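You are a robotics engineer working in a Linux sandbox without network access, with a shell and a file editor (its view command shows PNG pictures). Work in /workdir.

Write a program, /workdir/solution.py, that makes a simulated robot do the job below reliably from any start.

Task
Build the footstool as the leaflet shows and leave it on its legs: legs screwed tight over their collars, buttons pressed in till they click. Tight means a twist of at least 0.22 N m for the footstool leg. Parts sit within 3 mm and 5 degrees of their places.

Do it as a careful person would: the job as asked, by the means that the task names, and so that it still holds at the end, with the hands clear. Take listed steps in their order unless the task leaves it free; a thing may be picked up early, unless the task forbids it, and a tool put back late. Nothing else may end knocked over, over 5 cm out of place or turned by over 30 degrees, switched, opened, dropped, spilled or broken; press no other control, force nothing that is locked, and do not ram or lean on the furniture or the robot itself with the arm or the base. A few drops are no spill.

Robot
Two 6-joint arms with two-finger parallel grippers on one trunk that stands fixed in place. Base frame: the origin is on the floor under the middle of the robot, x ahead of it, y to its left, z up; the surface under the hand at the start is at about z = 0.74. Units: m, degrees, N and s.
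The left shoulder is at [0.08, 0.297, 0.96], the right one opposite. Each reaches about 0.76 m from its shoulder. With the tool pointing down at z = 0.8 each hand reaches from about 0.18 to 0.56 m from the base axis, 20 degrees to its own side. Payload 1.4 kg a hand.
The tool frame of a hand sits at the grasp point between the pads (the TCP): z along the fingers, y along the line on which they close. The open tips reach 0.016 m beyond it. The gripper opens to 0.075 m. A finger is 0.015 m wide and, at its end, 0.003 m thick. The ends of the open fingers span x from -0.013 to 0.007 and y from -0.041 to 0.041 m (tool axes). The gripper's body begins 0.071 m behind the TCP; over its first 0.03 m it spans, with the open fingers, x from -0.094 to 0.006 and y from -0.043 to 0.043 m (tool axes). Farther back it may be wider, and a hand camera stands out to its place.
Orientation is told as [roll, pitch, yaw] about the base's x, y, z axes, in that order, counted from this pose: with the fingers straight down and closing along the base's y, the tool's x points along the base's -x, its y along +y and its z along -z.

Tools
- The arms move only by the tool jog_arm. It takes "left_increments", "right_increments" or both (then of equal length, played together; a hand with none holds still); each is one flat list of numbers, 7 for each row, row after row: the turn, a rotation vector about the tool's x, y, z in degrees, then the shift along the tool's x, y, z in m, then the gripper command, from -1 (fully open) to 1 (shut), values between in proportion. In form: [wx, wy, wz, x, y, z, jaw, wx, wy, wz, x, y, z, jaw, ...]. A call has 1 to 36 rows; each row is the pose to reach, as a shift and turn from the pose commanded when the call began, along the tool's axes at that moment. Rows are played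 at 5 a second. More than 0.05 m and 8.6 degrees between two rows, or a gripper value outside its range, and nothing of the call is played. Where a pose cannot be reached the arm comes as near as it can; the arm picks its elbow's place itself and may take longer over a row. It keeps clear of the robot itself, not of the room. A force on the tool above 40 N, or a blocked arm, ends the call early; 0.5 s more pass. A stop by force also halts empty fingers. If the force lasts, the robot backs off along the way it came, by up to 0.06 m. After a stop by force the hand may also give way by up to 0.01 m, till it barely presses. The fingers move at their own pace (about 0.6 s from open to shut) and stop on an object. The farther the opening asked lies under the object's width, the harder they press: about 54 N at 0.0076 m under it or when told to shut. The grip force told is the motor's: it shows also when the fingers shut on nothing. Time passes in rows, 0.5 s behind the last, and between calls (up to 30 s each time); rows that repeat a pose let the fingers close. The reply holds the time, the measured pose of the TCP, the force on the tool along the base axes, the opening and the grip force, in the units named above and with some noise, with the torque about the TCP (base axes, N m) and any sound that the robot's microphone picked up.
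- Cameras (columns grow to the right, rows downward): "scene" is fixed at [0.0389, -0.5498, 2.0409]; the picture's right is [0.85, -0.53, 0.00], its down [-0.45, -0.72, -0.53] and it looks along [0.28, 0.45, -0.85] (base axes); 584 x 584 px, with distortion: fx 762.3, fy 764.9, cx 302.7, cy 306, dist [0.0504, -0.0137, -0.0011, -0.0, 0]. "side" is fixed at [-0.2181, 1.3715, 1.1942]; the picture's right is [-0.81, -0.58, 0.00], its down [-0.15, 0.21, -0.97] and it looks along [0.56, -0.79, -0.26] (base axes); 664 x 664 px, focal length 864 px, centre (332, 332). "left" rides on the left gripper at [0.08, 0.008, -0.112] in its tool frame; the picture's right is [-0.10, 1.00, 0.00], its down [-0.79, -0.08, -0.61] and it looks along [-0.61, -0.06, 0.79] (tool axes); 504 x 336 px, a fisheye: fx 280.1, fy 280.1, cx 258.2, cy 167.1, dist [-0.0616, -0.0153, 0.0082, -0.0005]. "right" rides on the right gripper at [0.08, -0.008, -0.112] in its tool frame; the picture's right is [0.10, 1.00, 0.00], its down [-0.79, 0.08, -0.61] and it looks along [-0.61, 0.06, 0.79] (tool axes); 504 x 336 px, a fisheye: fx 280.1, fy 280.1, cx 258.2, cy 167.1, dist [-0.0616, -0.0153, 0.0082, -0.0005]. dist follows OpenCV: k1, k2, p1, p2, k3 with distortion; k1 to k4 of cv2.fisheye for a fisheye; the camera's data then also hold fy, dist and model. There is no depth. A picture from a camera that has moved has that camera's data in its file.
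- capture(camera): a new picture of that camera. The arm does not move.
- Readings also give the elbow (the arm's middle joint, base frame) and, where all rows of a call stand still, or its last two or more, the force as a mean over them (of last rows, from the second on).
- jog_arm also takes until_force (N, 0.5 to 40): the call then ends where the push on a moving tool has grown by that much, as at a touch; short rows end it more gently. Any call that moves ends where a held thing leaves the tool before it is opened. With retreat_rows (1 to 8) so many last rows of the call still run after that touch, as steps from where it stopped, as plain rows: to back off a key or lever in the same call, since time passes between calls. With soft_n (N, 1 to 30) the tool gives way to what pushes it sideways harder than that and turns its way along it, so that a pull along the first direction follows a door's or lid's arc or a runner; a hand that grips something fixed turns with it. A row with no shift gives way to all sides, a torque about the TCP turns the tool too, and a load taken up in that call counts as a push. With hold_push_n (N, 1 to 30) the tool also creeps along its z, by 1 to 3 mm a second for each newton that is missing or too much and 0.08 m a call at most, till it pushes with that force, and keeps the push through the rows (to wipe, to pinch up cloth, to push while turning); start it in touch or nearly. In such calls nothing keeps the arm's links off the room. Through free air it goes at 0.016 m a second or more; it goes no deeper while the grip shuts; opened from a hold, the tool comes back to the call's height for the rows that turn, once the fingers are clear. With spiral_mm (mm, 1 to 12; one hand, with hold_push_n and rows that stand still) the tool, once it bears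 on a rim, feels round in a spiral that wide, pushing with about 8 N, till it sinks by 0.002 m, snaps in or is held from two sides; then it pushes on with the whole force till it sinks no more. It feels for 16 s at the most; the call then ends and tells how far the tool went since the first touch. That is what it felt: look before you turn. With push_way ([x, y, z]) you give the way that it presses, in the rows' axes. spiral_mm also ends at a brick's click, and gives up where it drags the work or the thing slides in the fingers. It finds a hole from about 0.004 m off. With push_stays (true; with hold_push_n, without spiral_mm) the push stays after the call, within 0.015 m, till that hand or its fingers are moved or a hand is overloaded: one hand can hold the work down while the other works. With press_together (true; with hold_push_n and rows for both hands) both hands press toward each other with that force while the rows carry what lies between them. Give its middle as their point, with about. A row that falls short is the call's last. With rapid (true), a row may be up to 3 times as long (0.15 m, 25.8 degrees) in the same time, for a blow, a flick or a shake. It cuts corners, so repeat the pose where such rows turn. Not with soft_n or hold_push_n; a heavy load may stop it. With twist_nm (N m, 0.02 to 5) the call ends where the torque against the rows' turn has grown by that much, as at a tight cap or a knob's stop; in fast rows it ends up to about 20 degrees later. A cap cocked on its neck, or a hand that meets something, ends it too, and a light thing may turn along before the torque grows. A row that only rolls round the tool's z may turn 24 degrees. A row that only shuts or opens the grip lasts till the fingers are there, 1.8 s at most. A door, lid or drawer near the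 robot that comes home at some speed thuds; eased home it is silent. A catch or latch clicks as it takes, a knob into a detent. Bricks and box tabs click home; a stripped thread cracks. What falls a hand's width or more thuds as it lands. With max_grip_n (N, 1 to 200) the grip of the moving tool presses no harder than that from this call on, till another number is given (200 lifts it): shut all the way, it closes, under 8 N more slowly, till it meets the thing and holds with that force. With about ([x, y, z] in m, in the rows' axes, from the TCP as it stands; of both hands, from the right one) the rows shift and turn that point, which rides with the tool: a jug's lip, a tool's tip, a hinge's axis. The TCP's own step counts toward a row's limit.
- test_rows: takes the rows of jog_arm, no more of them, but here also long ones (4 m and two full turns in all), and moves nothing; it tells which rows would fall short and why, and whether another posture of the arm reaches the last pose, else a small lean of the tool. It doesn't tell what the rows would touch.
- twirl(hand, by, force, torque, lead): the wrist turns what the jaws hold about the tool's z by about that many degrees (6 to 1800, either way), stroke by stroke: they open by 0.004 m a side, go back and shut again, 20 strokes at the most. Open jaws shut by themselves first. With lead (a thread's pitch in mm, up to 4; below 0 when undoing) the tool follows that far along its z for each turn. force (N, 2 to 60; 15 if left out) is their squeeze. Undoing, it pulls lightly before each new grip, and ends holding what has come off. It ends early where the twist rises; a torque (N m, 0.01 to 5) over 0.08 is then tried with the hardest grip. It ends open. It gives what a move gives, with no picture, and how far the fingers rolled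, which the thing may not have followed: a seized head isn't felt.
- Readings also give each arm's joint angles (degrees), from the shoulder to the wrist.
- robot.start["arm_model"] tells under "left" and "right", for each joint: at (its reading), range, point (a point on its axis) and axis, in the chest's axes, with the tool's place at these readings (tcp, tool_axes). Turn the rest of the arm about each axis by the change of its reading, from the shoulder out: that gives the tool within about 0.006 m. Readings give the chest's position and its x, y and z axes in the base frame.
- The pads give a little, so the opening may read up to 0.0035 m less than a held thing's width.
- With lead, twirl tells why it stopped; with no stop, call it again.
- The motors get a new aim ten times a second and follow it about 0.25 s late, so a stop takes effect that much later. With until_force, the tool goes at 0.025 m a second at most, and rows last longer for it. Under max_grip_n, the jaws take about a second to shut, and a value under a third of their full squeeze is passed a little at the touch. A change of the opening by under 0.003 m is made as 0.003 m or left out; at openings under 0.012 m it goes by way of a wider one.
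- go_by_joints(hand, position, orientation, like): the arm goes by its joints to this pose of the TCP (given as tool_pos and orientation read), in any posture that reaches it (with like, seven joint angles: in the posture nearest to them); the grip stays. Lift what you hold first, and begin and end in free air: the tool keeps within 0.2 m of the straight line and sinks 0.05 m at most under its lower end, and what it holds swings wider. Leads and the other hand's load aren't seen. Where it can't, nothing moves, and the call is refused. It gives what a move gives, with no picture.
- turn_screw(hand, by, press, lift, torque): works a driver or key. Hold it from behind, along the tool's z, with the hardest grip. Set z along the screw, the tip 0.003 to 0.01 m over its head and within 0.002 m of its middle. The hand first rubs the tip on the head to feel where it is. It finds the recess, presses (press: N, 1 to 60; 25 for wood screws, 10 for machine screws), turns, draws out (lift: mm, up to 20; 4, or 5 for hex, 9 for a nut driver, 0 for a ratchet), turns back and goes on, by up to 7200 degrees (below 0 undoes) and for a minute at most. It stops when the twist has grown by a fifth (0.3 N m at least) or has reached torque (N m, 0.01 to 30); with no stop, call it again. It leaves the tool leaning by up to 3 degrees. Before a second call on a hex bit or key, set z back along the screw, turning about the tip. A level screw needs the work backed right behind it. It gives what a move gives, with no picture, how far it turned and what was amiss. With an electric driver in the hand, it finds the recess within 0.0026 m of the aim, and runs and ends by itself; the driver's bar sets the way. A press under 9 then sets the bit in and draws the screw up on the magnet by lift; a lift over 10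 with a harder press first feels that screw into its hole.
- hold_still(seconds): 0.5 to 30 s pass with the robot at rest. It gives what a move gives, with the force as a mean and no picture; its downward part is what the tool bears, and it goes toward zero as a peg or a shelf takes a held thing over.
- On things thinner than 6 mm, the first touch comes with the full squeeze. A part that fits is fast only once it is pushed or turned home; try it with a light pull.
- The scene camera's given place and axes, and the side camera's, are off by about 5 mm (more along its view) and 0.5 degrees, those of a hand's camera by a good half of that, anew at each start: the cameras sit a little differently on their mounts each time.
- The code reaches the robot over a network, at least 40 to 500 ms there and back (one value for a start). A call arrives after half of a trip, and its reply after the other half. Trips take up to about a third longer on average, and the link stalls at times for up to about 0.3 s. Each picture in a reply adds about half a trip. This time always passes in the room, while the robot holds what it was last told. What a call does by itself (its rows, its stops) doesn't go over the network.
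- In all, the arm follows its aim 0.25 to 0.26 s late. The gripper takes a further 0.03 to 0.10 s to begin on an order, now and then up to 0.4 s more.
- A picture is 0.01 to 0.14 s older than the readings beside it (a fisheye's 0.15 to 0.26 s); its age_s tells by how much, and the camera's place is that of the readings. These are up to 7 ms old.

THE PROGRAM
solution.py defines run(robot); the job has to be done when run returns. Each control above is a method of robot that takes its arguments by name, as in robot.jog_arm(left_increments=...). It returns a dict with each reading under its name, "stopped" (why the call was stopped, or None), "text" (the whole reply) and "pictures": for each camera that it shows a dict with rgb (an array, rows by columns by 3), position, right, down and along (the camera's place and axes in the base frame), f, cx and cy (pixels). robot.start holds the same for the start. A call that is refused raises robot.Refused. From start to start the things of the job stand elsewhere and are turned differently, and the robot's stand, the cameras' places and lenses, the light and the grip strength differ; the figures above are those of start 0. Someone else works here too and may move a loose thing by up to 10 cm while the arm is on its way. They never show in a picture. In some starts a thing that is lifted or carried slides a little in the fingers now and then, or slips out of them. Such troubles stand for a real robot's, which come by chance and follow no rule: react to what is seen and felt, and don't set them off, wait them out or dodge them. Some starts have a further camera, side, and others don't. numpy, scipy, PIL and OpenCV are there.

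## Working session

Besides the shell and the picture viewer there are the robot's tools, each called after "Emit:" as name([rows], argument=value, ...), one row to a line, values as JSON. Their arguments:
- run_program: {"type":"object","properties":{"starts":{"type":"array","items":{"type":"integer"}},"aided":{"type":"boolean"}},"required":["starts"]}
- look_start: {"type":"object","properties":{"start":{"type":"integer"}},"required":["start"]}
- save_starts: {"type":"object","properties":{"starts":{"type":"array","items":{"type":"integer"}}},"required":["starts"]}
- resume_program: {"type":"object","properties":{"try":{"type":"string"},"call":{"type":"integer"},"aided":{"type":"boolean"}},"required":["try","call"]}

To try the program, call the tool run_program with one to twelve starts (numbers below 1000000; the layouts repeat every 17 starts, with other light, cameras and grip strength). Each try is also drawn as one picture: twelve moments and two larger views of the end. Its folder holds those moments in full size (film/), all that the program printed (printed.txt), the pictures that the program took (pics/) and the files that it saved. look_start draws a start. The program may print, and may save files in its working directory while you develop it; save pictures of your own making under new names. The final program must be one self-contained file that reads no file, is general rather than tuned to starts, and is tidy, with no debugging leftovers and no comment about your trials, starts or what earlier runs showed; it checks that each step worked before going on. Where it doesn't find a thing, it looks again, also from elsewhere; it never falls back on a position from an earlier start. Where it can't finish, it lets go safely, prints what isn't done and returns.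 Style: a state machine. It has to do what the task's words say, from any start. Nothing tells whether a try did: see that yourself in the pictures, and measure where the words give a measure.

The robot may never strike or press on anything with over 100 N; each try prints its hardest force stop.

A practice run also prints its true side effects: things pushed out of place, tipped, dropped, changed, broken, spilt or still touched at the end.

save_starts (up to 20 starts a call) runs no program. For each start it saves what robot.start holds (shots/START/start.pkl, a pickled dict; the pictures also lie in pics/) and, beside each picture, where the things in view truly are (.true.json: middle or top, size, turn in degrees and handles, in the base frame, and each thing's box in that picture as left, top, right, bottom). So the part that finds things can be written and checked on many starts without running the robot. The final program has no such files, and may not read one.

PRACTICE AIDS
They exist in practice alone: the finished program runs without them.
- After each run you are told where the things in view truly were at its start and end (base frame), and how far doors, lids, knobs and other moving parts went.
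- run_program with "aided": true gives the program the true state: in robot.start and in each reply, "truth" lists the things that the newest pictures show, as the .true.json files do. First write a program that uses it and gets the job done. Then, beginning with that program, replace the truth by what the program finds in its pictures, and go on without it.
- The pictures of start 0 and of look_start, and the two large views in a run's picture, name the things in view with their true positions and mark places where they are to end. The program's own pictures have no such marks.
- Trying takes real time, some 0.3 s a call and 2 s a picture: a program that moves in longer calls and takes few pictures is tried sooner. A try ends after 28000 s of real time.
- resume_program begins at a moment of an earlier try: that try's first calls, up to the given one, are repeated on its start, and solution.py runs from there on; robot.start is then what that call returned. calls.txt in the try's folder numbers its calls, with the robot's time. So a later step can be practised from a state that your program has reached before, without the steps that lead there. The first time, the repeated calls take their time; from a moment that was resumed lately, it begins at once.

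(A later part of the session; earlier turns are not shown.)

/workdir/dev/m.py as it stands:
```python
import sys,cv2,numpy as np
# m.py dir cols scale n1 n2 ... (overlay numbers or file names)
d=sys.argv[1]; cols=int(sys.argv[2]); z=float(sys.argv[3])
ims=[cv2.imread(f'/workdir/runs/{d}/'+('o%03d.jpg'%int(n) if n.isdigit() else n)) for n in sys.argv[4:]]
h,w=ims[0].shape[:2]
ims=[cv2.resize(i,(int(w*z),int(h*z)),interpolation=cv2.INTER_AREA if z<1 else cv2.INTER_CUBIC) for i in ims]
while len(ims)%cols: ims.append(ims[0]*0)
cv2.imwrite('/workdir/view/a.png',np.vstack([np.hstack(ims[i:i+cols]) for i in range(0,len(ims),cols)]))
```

```bash
cd /workdir && for k in 1 4 5 9 14 15; do echo "## $k"; grep -E "^(collars|legs|STOP|lost|Trace|  File|[A-Za-z]*Error|screw)" runs/018_start$k/log.txt | cut -c1-170 | uniq -c; done; grep -hE "feel|in hand|lowered|released" runs/018_start{1,15}/log.txt | cut -c1-100
```

```text
## 1
      1 screw left -50.0 50.0 -85.0
      1 screw left -18.0 90.0 -85.0
      1 screw left 0.0 75.0 -145.0
## 4
      1 legs: the leg at [0.497, -0.012, 0.87] or its place is not seen as expected
      1 screw right -50.0 105.0 -40.0
      1 screw left 0.0 95.0 -119.99999999999999
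      1 legs: the left arm cannot reach its goal
      1 screw left 0.0 95.0 -119.99999999999999
      1 legs: the left arm cannot reach its goal
      1 screw left 0.0 95.0 -119.99999999999999
      1 legs: the left arm cannot reach its goal
      1 screw left 0.0 95.0 -119.99999999999999
      1 legs: the left arm cannot reach its goal
      1 screw left 0.0 95.0 -119.99999999999999
      1 legs: the left arm cannot reach [0.38 0.24 1.11]
      1 screw left 0.0 95.0 -119.99999999999999
      1 legs: the left arm cannot reach [0.38 0.24 1.11]
      1 screw left 0.0 95.0 -119.99999999999999
      1 legs: the left arm cannot reach [0.38 0.24 1.11]
      1 screw left 0.0 95.0 -119.99999999999999
      1 legs: the left arm cannot reach [0.38 0.24 1.11]
      1 screw left 0.0 95.0 -119.99999999999999
      1 legs: the left arm cannot reach [0.38 0.24 1.11]
## 5
      1 legs: the left arm finds no free way
      1 legs: the right arm finds no free way
      7 legs: the right arm cannot reach [ 0.12 -0.51  1.09]
## 9
      1 STOP ['time: 315.6', "left joints allow a turn about the tool's z of: [140.0, -90.0]", 'heard: thud', 'stopped in row 7 (left hand): the held thing left the tool; the com
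      1 collars: the left arm was stopped: stopped in row 7 (left hand): the held thing left the tool; the commanded pose is now the measured one
      1 lost sight of the collar at [0.379, -0.095, 0.969]
      1 legs: the leg at [0.477, 0.109, 0.873] or its place is not seen as expected
      1 legs: the leg at [0.411, -0.004, 0.841] or its place is not seen as expected
      1 lost sight of the leg at [0.483, -0.084, 0.805]
      1 legs: the leg at [0.483, -0.084, 0.805] did not stay where it was put
      1 screw left -10.0 85.0 -125.00000000000001
      1 screw left 0.0 119.99999999999999 -100.0
      1 legs: the left arm cannot reach its goal
      1 screw left 0.0 119.99999999999999 -100.0
      1 legs: the left arm cannot reach its goal
      1 screw left 0.0 119.99999999999999 -100.0
      1 legs: the left arm cannot reach its goal
      1 screw left 0.0 119.99999999999999 -100.0
      1 legs: the left arm cannot reach its goal
      1 screw left 0.0 119.99999999999999 -100.0
      1 legs: the left arm cannot reach its goal
      4 legs: the left arm cannot reach [0.4  0.34 1.17]
## 14
      1 legs: the leg at [0.599, -0.126, 0.83] or its place is not seen as expected
      1 screw right -58.00000000000001 85.0 -29.999999999999996
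      1 screw left -58.00000000000001 40.0 -59.99999999999999
      1 STOP ['time: 615.5', "left joints allow a turn about the tool's z of: [120.0, -120.0]", 'stopped in row 4 (left hand): the held thing left the tool; the commanded pose is
      1 legs: the left arm was stopped: stopped in row 4 (left hand): the held thing left the tool; the commanded pose is now the measured one
      1 screw left -58.00000000000001 40.0 -59.99999999999999
      1 STOP ['time: 652.1', "left joints allow a turn about the tool's z of: [100.0, -130.0]", 'stopped in row 5 (left hand): the held thing left the tool; the commanded pose is
      1 legs: the left arm was stopped: stopped in row 5 (left hand): the held thing left the tool; the commanded pose is now the measured one
      1 screw left -50.0 29.999999999999996 -29.999999999999996
      1 STOP ['time: 767.4', "left joints allow a turn about the tool's z of: [100.0, -140.0]", 'stopped in row 8 (left hand): the held thing left the tool; the commanded pose is
      1 legs: the left arm was stopped: stopped in row 8 (left hand): the held thing left the tool; the commanded pose is now the measured one
## 15
      1 STOP ['time: 186.5', "right joints allow a turn about the tool's z of: [110.0, -130.0]", 'heard: thud', 'stopped in row 7 (right hand): the held thing left the tool; the 
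      1 collars: the right arm was stopped: stopped in row 7 (right hand): the held thing left the tool; the commanded pose is now the measured one
      1 lost sight of the collar at [0.576, -0.142, 0.907]
      1 legs: the right arm finds no free way
      1 screw left -58.00000000000001 25.0 -80.0
      1 screw left -58.00000000000001 59.99999999999999 -70.0
in hand [ -4.11   0.05 -15.29] lean 0.3
  feel [ 1.84 -1.25  1.32] [ 0.8 -1.3  1.9]
lowered [ 2.82 -1.73  0.7  -0.24 -0.81 -0.14] [-0.1 -0.2  1.6]
released [ 1.29 -0.22  0.03  0.03  0.12  0.09]
in hand [  3.11  -0.04 -15.25] lean 0.3
  feel [ 1.92 -0.1   4.26] [1.  1.1 3.8]
  feel [ 2.3  -0.58  4.29] [6.5 1.4 0.5]
  feel [2.35 0.26 4.47] [6.3 0.8 0.6]
  feel [ 2.29 -0.16  4.66] [5.8 0.4 0.7]
  feel [2.49 0.1  4.68] [5.6 1.6 0.5]
  feel [ 2.43 -0.12  4.85] [ 5.4  0.9 -0.1]
in hand [  3.22  -0.01 -15.35] lean 0.2
  feel [1.08 0.51 3.77] [1.1 0.8 2.2]
  feel [0.45 0.04 0.49] [ 5.7  3.  -0.7]
lowered [ 0.45 -0.09 -0.    0.06 -0.1  -0.23] [1.4 0.5 1.3]
released [-0.7   0.5  -0.21 -0.12  0.17  0.23]
in hand [ -2.66  -0.04 -14.68] lean 0.5
  feel [0.83 0.57 0.88] [0.5 1.1 1.8]
lowered [ 0.89  0.52  1.07 -0.48 -0.06  0.3 ] [0.4 1.1 1.2]
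released [ 0.88 -0.11 -0.03  0.06  0.07  0.02]
released [ 0.31  0.16  0.05  0.01 -0.01  0.  ]
in hand [ -0.37   0.1  -15.6 ] lean 0.3
  feel [-1.22 -0.12  5.17] [-2.3  1.5  7.1]
  feel [-0.7   0.11  5.1 ] [-5.4  0.2  6.5]
  feel [-0.46  0.14  5.13] [-4.7 -1.7  5.2]
  feel [ 0.6   0.32 -1.33] [-3.1 -1.  -0.2]
lowered [ 0.04  0.22  0.61 -0.32  1.47 -0.1 ] [ 0.6 -1.1  0.8]
released [-0.26  0.54 -0.39 -0.03  0.09  0.02]
in hand [  0.51   0.02 -12.29] lean 0.4
  feel [-0.88 -0.11  1.31] [1.1 0.8 1.6]
lowered [-0.77 -0.81  5.15  0.15  0.28 -0.25] [0.8 0.3 3.2]
released [-0.8  -0.71 -0.25  0.26  0.43 -0.26]
released [ 2.87  0.97  0.15 -0.08  0.   -0.08]
in hand [ 0.7  -0.11 -9.23] lean 0.3
  feel [-2.36 -0.68  5.96] [-0.4 -0.5  6.4]
  feel [-1.43  0.37 -0.78] [-4.9 -0.9 -1.9]
lowered [-1.51  0.23  4.85  0.16  0.4   0.06] [ 2.  -0.6  4. ]
released [-0.97  0.31 -0.19  0.05  0.37  0.24]
in hand [ -1.19  -0.13 -11.41] lean 0.2
  feel [-0.58 -0.86  0.94] [ 0.1 -0.3  1. ]
lowered [-0.24 -1.09  5.02 -0.08  0.17  0.25] [-0.6  0.   3.9]
released [ 0.55 -0.45  0.46 -0.48  0.26  0.14]
in hand [ -4.11   0.21 -17.99] lean 0.4
  feel [0.66 0.83 4.2 ] [-0.6 -0.9  1.6]
  feel [ 0.96 -0.31  3.17] [ 4.2 -3.1 -0.2]
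  feel [ 0.95 -0.23 -1.71] [ 8.1 -3.6 -0.9]
lowered [ 0.78 -0.71  4.39 -0.25 -1.66  0.09] [ 0.2 -0.1  2. ]
released [ 0.52 -0.34 -0.1   0.08  0.07 -0.04]
in hand [ -4.63   0.09 -16.33] lean 1.0
  feel [-0.86  1.44  4.34] [-1.8 -0.3  2.5]
  feel [0.2  0.78 4.47] [-5.4  0.8  1.9]
  feel [0.28 0.39 4.52] [-4.6  1.5  1.2]
  feel [ 4.68 -0.74  1.68] [-7.5  0.5  0.2]
lowered [ 3.5  -0.73  4.22  0.68  0.15  0.76] [ 0.6 -0.3  1.6]
released [ 1.9  -0.22  0.12  0.21  0.28 -0.13]
in hand [ -1.26   0.15 -15.24] lean 0.4
  feel [0.83 1.28 3.22] [0.  1.1 1.3]
  feel [ 0.24  0.17 -4.85] [ 3.2  3.5 -1.5]
lowered [ 0.56  0.65  2.16  0.86 -0.73  0.49] [-1.   0.2  0.9]
released [ 0.77  0.26 -0.13 -0.1  -0.09  0.1 ]
released [-0.1  -0.69 -0.02 -0.   -0.01  0.  ]
in hand [  0.88   0.12 -14.37] lean 0.1
  feel [-1.32 -0.52  4.64] [0.  0.4 5. ]
  feel [-0.07 -0.49  4.45] [-4.9 -0.7  1.1]
  feel [-0.17  0.34  4.51] [-4.3 -1.7  2.1]
  feel [ 1.14 -1.24  4.46] [-5.6  0.7  2.4]
  feel [ 0.47 -0.79  4.77] [5.  0.  0.4]
  feel [0.49 0.36 4.81] [ 3.7 -1.   0.1]
in hand [  0.89   0.06 -14.42] lean 0.7
  feel [-3.28 -0.29  5.12] [0.2 0.4 4.3]
  feel [-0.29 -0.39  4.74] [-4.9 -0.2  1.8]
  feel [-0.45 -2.17  5.11] [ 3.9  0.7 -0.3]
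  feel [-0.58 -1.12  4.91] [-5.   0.   1.4]
  feel [-0.51  2.39  2.74] [-4.1 -0.6 -0.2]
  feel [ 0.15 -0.36  1.46] [-5.4  1.5 -0.4]
lowered [ 0.11 -0.25  2.83  0.31  0.57 -0.21] [0.5 0.8 1.9]
released [-0.05 -0.24 -0.38 -0.17 -0.07 -0.04]
in hand [ 2.49  0.16 -9.06] lean 0.6
  feel [-1.39 -0.68  3.55] [0.6 0.2 1. ]
  feel [-0.55 -1.06 -1.28] [-5.6 -5.1 -1.4]
lowered [ 0.26 -0.48  5.13 -0.39  0.35  0.01] [-2.9 -2.8 -0.5]
released [-0.29 -0.24  0.21 -0.41  0.45 -0.17]
released [ 0.3   1.23  0.13 -0.07 -0.07 -0.03]
in hand [-10.47   0.11 -11.47] lean 0.2
  feel [-1.85  1.14 -2.29] [ 1.4 -0.4  2.5]
lowered [-1.79  0.59  4.48  0.25 -0.5   0.32] [-1.  -0.6 -3.8]
released [-0.69  0.31 -0.22 -0.12  0.13  0.11]
```

```bash
cd /workdir && grep -E "^(screw|stroke|tighten|leg height)" runs/018_start1/log.txt | cut -c1-150; grep -E "^(screw|tighten|leg height)" runs/018_start{4,9,14,15}/log.txt -h| cut -c1-170
```

```text
screw left -50.0 50.0 -85.0
stroke 135 twist 0.11 [ 1.44  1.74 -0.5 ] [-4.42  4.23 -0.3 ] [-5.7  0.4  0. ] 0.027
stroke 270 twist 0.10 [-1.56 -0.98  0.25] [-3.86  5.07  0.63] [-4.7 -1.6  0.2] 0.027
stroke 405 twist 0.10 [-2.11 -1.52  0.19] [-2.16  4.76 -0.39] [-4.7 -1.4  0. ] 0.0267
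stroke 540 twist 0.10 [-0.84 -1.29 -3.45] [-4.78  4.59 -3.29] [-4.8  0.1 -0.5] 0.0265
stroke 675 twist 0.08 [-0.97 -3.18  0.6 ] [-5.25  5.46 -0.69] [-4.2 -1.5 -1. ] 0.0265
stroke 810 twist 0.10 [-0.55 -0.95 -1.05] [-6.4   4.17 -1.69] [-4.5 -1.2  0.6] 0.0267
stroke 945 twist 0.08 [-1.43 -2.25  0.61] [-3.42  4.9  -0.28] [-4.3 -0.7  0.7] 0.0265
stroke 1080 twist 0.12 [-1.36 -1.63  0.15] [-3.83  4.99  0.23] [-3.8 -0.4 -0.2] 0.0267
stroke 1215 twist 0.07 [ 0.03 -2.23 -0.  ] [-5.08  3.25 -0.55] [-3.9 -1.7 -0.2] 0.0265
stroke 1350 twist 0.11 [-1.36 -1.73  0.55] [-4.04  1.87 -0.04] [-3.7 -0.9  0.4] 0.0267
stroke 1485 twist 0.13 [-0.47 -4.07  0.66] [-6.53  1.73 -1.35] [-4.5  1.  -0.5] 0.0265
stroke 1620 twist 0.15 [-0.48 -0.4  -0.39] [-5.92  4.23 -2.81] [-4.1 -0.5  1.2] 0.0267
stroke 1755 twist 0.00 [-0.89 -2.42 -0.34] [-0.99 14.7  -3.33] [-4.7 -2.3 -0.2] 0.0221
leg height 0.12906983347173195
tighten 0.06 [0.29 0.35 0.41] frame [ 1.29 -1.26  0.01  0.    0.   -0.85] leg height 0.2338030226135288
screw left -18.0 90.0 -85.0
stroke 175 twist 0.10 [ 1.47  0.32 -1.84] [ 0.29 -0.48 -1.23] [-6.6 -1.1  0.5] 0.0275
stroke 350 twist 0.10 [-1.42 -1.16  0.15] [ 0.68 -0.05  0.69] [-6.7 -1.3 -1. ] 0.0273
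stroke 525 twist 0.05 [-0.67 -1.89 -0.32] [0.22 1.87 0.11] [-6.8 -0.7  0.3] 0.0273
stroke 700 twist 0.06 [ 2.38 -3.3  -0.13] [-0.81  0.85 -0.  ] [-6.4 -1.  -0.4] 0.0273
stroke 875 twist 0.09 [ 0.46 -0.64  0.7 ] [-0.7  -0.03  1.2 ] [-5.9 -0.8 -0.5] 0.0278
stroke 1050 twist 0.06 [ 0.88 -1.76  0.83] [0.   0.81 1.67] [-6.  -2.2 -0.1] 0.0273
stroke 1225 twist 0.06 [ 0.07 -1.39 -0.83] [-0.12  0.39 -0.22] [-5.7 -0.2  0. ] 0.0267
stroke 1400 twist 0.08 [-0.62 -1.82  1.42] [-0.01  0.89 -0.46] [-5.  -1.1 -0.4] 0.0267
stroke 1575 twist -0.04 [ 0.18 -3.47 -0.15] [-0.18 15.27 -0.93] [-4.9 -2.1 -0.1] 0.0175
stroke 1750 twist 0.15 [ 1.12 -1.52 -0.11] [ -6.17 -12.94  -0.19] [-4.8  0.6  0.1] 0.0243
stroke 1925 twist -0.03 [-0.39 -1.78 -1.11] [-4.51 12.82 -1.85] [-4.5 -2.7 -0.6] 0.023
leg height 0.016270847375736253
tighten 0.03 [0.37 0.48 0.47] frame [-0.28  0.18 -0.    0.   -0.   -0.13] leg height 0.8302384669856622
screw left 0.0 75.0 -145.0
stroke 220 twist 0.10 [-0.05 -0.97  2.73] [0.75 0.35 2.2 ] [ 2.7 -2.  -0.9] 0.0275
stroke 440 twist 0.05 [-1.19 -1.   -0.73] [1.36 0.65 1.11] [ 2.8 -1.6 -0.6] 0.0275
stroke 660 twist 0.07 [-0.44 -1.24 -0.2 ] [ 0.8   0.25 -0.03] [ 2.4 -1.9 -0.8] 0.0275
stroke 880 twist 0.06 [-1.18 -0.95 -0.42] [ 0.58  0.46 -0.12] [ 2.  -0.6  0.4] 0.0273
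stroke 1100 twist 0.06 [-0.94 -1.46  0.55] [1.01 0.6  0.1 ] [ 2.9 -1.7  0.6] 0.0267
stroke 1320 twist 0.07 [-0.56 -0.85 -1.76] [ 0.44  0.07 -0.77] [ 1.2 -1.9  0.7] 0.027
stroke 1540 twist 0.17 [-1.4  -2.13  0.45] [-0.47 -1.07 -0.65] [ 1.6 -1.5  1.5] 0.0267
leg height 0.14136620447330017
tighten 0.02 [0.26 0.26 0.33 0.45 0.54] frame [ 0.99  0.91  0.    0.    0.   -0.08] leg height 0.7643376518860379
screw right -50.0 105.0 -40.0
leg height -0.2385349976781157
tighten 0.09 [0.25 0.36 0.46] frame [-0.99 -0.85  0.   -0.   -0.    0.26] leg height 0.08870481720454393
screw left 0.0 95.0 -119.99999999999999
screw left 0.0 95.0 -119.99999999999999
screw left 0.0 95.0 -119.99999999999999
screw left 0.0 95.0 -119.99999999999999
screw left 0.0 95.0 -119.99999999999999
screw left 0.0 95.0 -119.99999999999999
screw left 0.0 95.0 -119.99999999999999
screw left 0.0 95.0 -119.99999999999999
screw left 0.0 95.0 -119.99999999999999
screw left -10.0 85.0 -125.00000000000001
leg height 0.5633069428086515
tighten 0.02 [0.22 0.27 0.35 0.44] frame [ 0.42  0.63 -0.    0.   -0.    0.01] leg height 0.9267931496143405
screw left 0.0 119.99999999999999 -100.0
screw left 0.0 119.99999999999999 -100.0
screw left 0.0 119.99999999999999 -100.0
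screw left 0.0 119.99999999999999 -100.0
screw left 0.0 119.99999999999999 -100.0
screw right -58.00000000000001 85.0 -29.999999999999996
leg height -0.8606505647670133
tighten 0.08 [0.25 0.25 0.34 0.42] frame [-0.92  0.99 -0.   -0.   -0.   -0.07] leg height 0.12083107189377529
screw left -58.00000000000001 40.0 -59.99999999999999
screw left -58.00000000000001 40.0 -59.99999999999999
screw left -50.0 29.999999999999996 -29.999999999999996
screw left -58.00000000000001 25.0 -80.0
leg height 0.35702873759356635
tighten 0.06 [0.26 0.3  0.4  0.51] frame [ 1.99 -2.69 -0.    0.    0.    0.47] leg height 0.306789100553317
screw left -58.00000000000001 59.99999999999999 -70.0
leg height -0.8204967950009916
tighten 0.05 [0.32 0.4  0.53] frame [ 1.09  0.32 -0.    0.    0.   -0.88] leg height -0.5990190317305206
```

```bash
cd /workdir && tail -42 runs/018_start5/log.txt | head -24 | cut -c1-150; grep -B6 "no free way" runs/018_start15/log.txt | cut -c1-150; grep -hB4 "not seen as exp\|did not stay" runs/018_start{4,9,14}/log.txt | cut -c1-150
```

```text
 see 125 r [ 0.19 -0.25 -0.11] 
released [ 0.26 -0.03 -0.45 -0.21 -0.05  0.01]
=== collars call 126 t 239 cpu 14
fetch collar at [0.554, -0.328, 0.744] right cost 0.8 pitch 28 False
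 see 128 r [0.28 0.35 0.24] 
  nudge [ -0.15   0.9  -13.69]
grasp miss [ 1.58  1.1  -0.44]
grip 0.041 27.6
 see 133 r [-0.05  0.54  0.09] col:1.00/0
 see 135 r [ 0.79 -0.12  0.54] col:1.00/0
 see 138 r [-0.27 -0.54 -0.42] col:0.97/0
in hand [ -3.04  -0.03 -15.4 ] lean 0.4
  nudge [  0.21   1.   -20.9 ]
  nudge [  1.13   2.   -19.76]
  nudge [  1.     1.53 -20.03]
  nudge [ -0.72  -0.96 -20.69]
  nudge [ -0.39  -0.44 -20.76]
  feel [ 0.55  0.75 -0.97] [-0.7 -1.8  1.6]
lowered [ 1.25  1.66  1.19 -0.08  0.04 -0.16] [0.7 0.9 0.8]
 see 149 r [ 0.44 -0.23 -0.16] 
released [ 0.65  0.63  0.11 -0.15 -0.13 -0.01]
=== collars call 150 t 277 cpu 16
=== legs call 151 t 278 cpu 16
fetch leg at [0.342, -0.044, 0.805] left cost 1.0 pitch 28 False
lowered [ 0.11 -0.25  2.83  0.31  0.57 -0.21] [0.5 0.8 1.9]
 see 196 l [ 0.11  0.32 -0.13] 
released [-0.05 -0.24 -0.38 -0.17 -0.07 -0.04]
=== collars call 197 t 323 cpu 20
=== legs call 198 t 324 cpu 20
fetch leg at [0.519, -0.102, 0.805] right cost 3.0 pitch 40 False
legs: the right arm finds no free way
grip 0.0306 57.9
 see 162 l [-0.67 -0.4  -0.24] !but:0.52/-1 leg:1.00/0
 see 164 l [ 1.18 -0.65 -0.34] !but:0.55/-1 leg:1.00/0
 see 165 l [ 0.17 -0.18 -0.18] rac:0.98/28 leg:1.00/0
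legs: the leg at [0.497, -0.012, 0.87] or its place is not seen as expected
--
grip 0.0304 52.9
 see 190 l [-0.16 -0.43  0.1 ] leg:1.00/0
 see 192 l [ 0.27  0.97 -0.36] leg:0.97/0
 see 193 l [ 0.04 -0.   -0.09] leg:0.97/0
legs: the leg at [0.477, 0.109, 0.873] or its place is not seen as expected
--
grasp miss [-0.46 -0.22 -1.8 ]
grip 0.0307 53.2
 see 215 l [0.27 0.08 0.01] !leg:0.39/-1
 see 216 l [ 0.08 -0.03  0.14] !leg:0.34/-1
legs: the leg at [0.411, -0.004, 0.841] or its place is not seen as expected
--
 see 220 l [0.48 0.07 0.21] !leg:0.40/-1
put down [ 42.62 -38.95  23.96] lean 15.1
 see 227 l [ 0.73  0.3  -0.04] !leg:0.10/-1
lost sight of the leg at [0.483, -0.084, 0.805]
legs: the leg at [0.483, -0.084, 0.805] did not stay where it was put
--
grasp miss [ 0.55 -0.62 -1.56]
grip 0.0317 52.1
 see 155 r [-0.07 -0.3  -0.71] 
 see 156 r [-0.07 -0.05 -0.07] 
legs: the leg at [0.599, -0.126, 0.83] or its place is not seen as expected
```

```bash
cd /workdir && python dev/m.py . 3 0.6 018_start4/o164.jpg 018_start9/o192.jpg 018_start9/o215.jpg 018_start9/o220.jpg 018_start14/o155.jpg 018_start4/o162.jpg; grep -B12 "see 215" runs/018_start9/log.txt | cut -c1-120
```

```text
legs: the leg at [0.477, 0.109, 0.873] or its place is not seen as expected
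=== legs call 194 t 407 cpu 23
 see 197 l [0.44 0.2  0.59] !pad:0.55/-1 leg:1.00/0
put down [-0.14  0.5  -0.1 ] lean 0.1
 see 203 l [ 0.26 -0.34  0.97] 
released [ 0.3  -0.22 -0.05 -0.04 -0.03  0.38]
fetch leg at [0.41, -0.005, 0.805] left cost 0.5 pitch 28 False
 see 208 l [-0.37  0.33 -0.71] 
  nudge [ -0.27   1.68 -29.5 ]
  nudge [  0.89  -0.25 -27.77]
grasp miss [-0.46 -0.22 -1.8 ]
grip 0.0307 53.2
 see 215 l [0.27 0.08 0.01] !leg:0.39/-1
```

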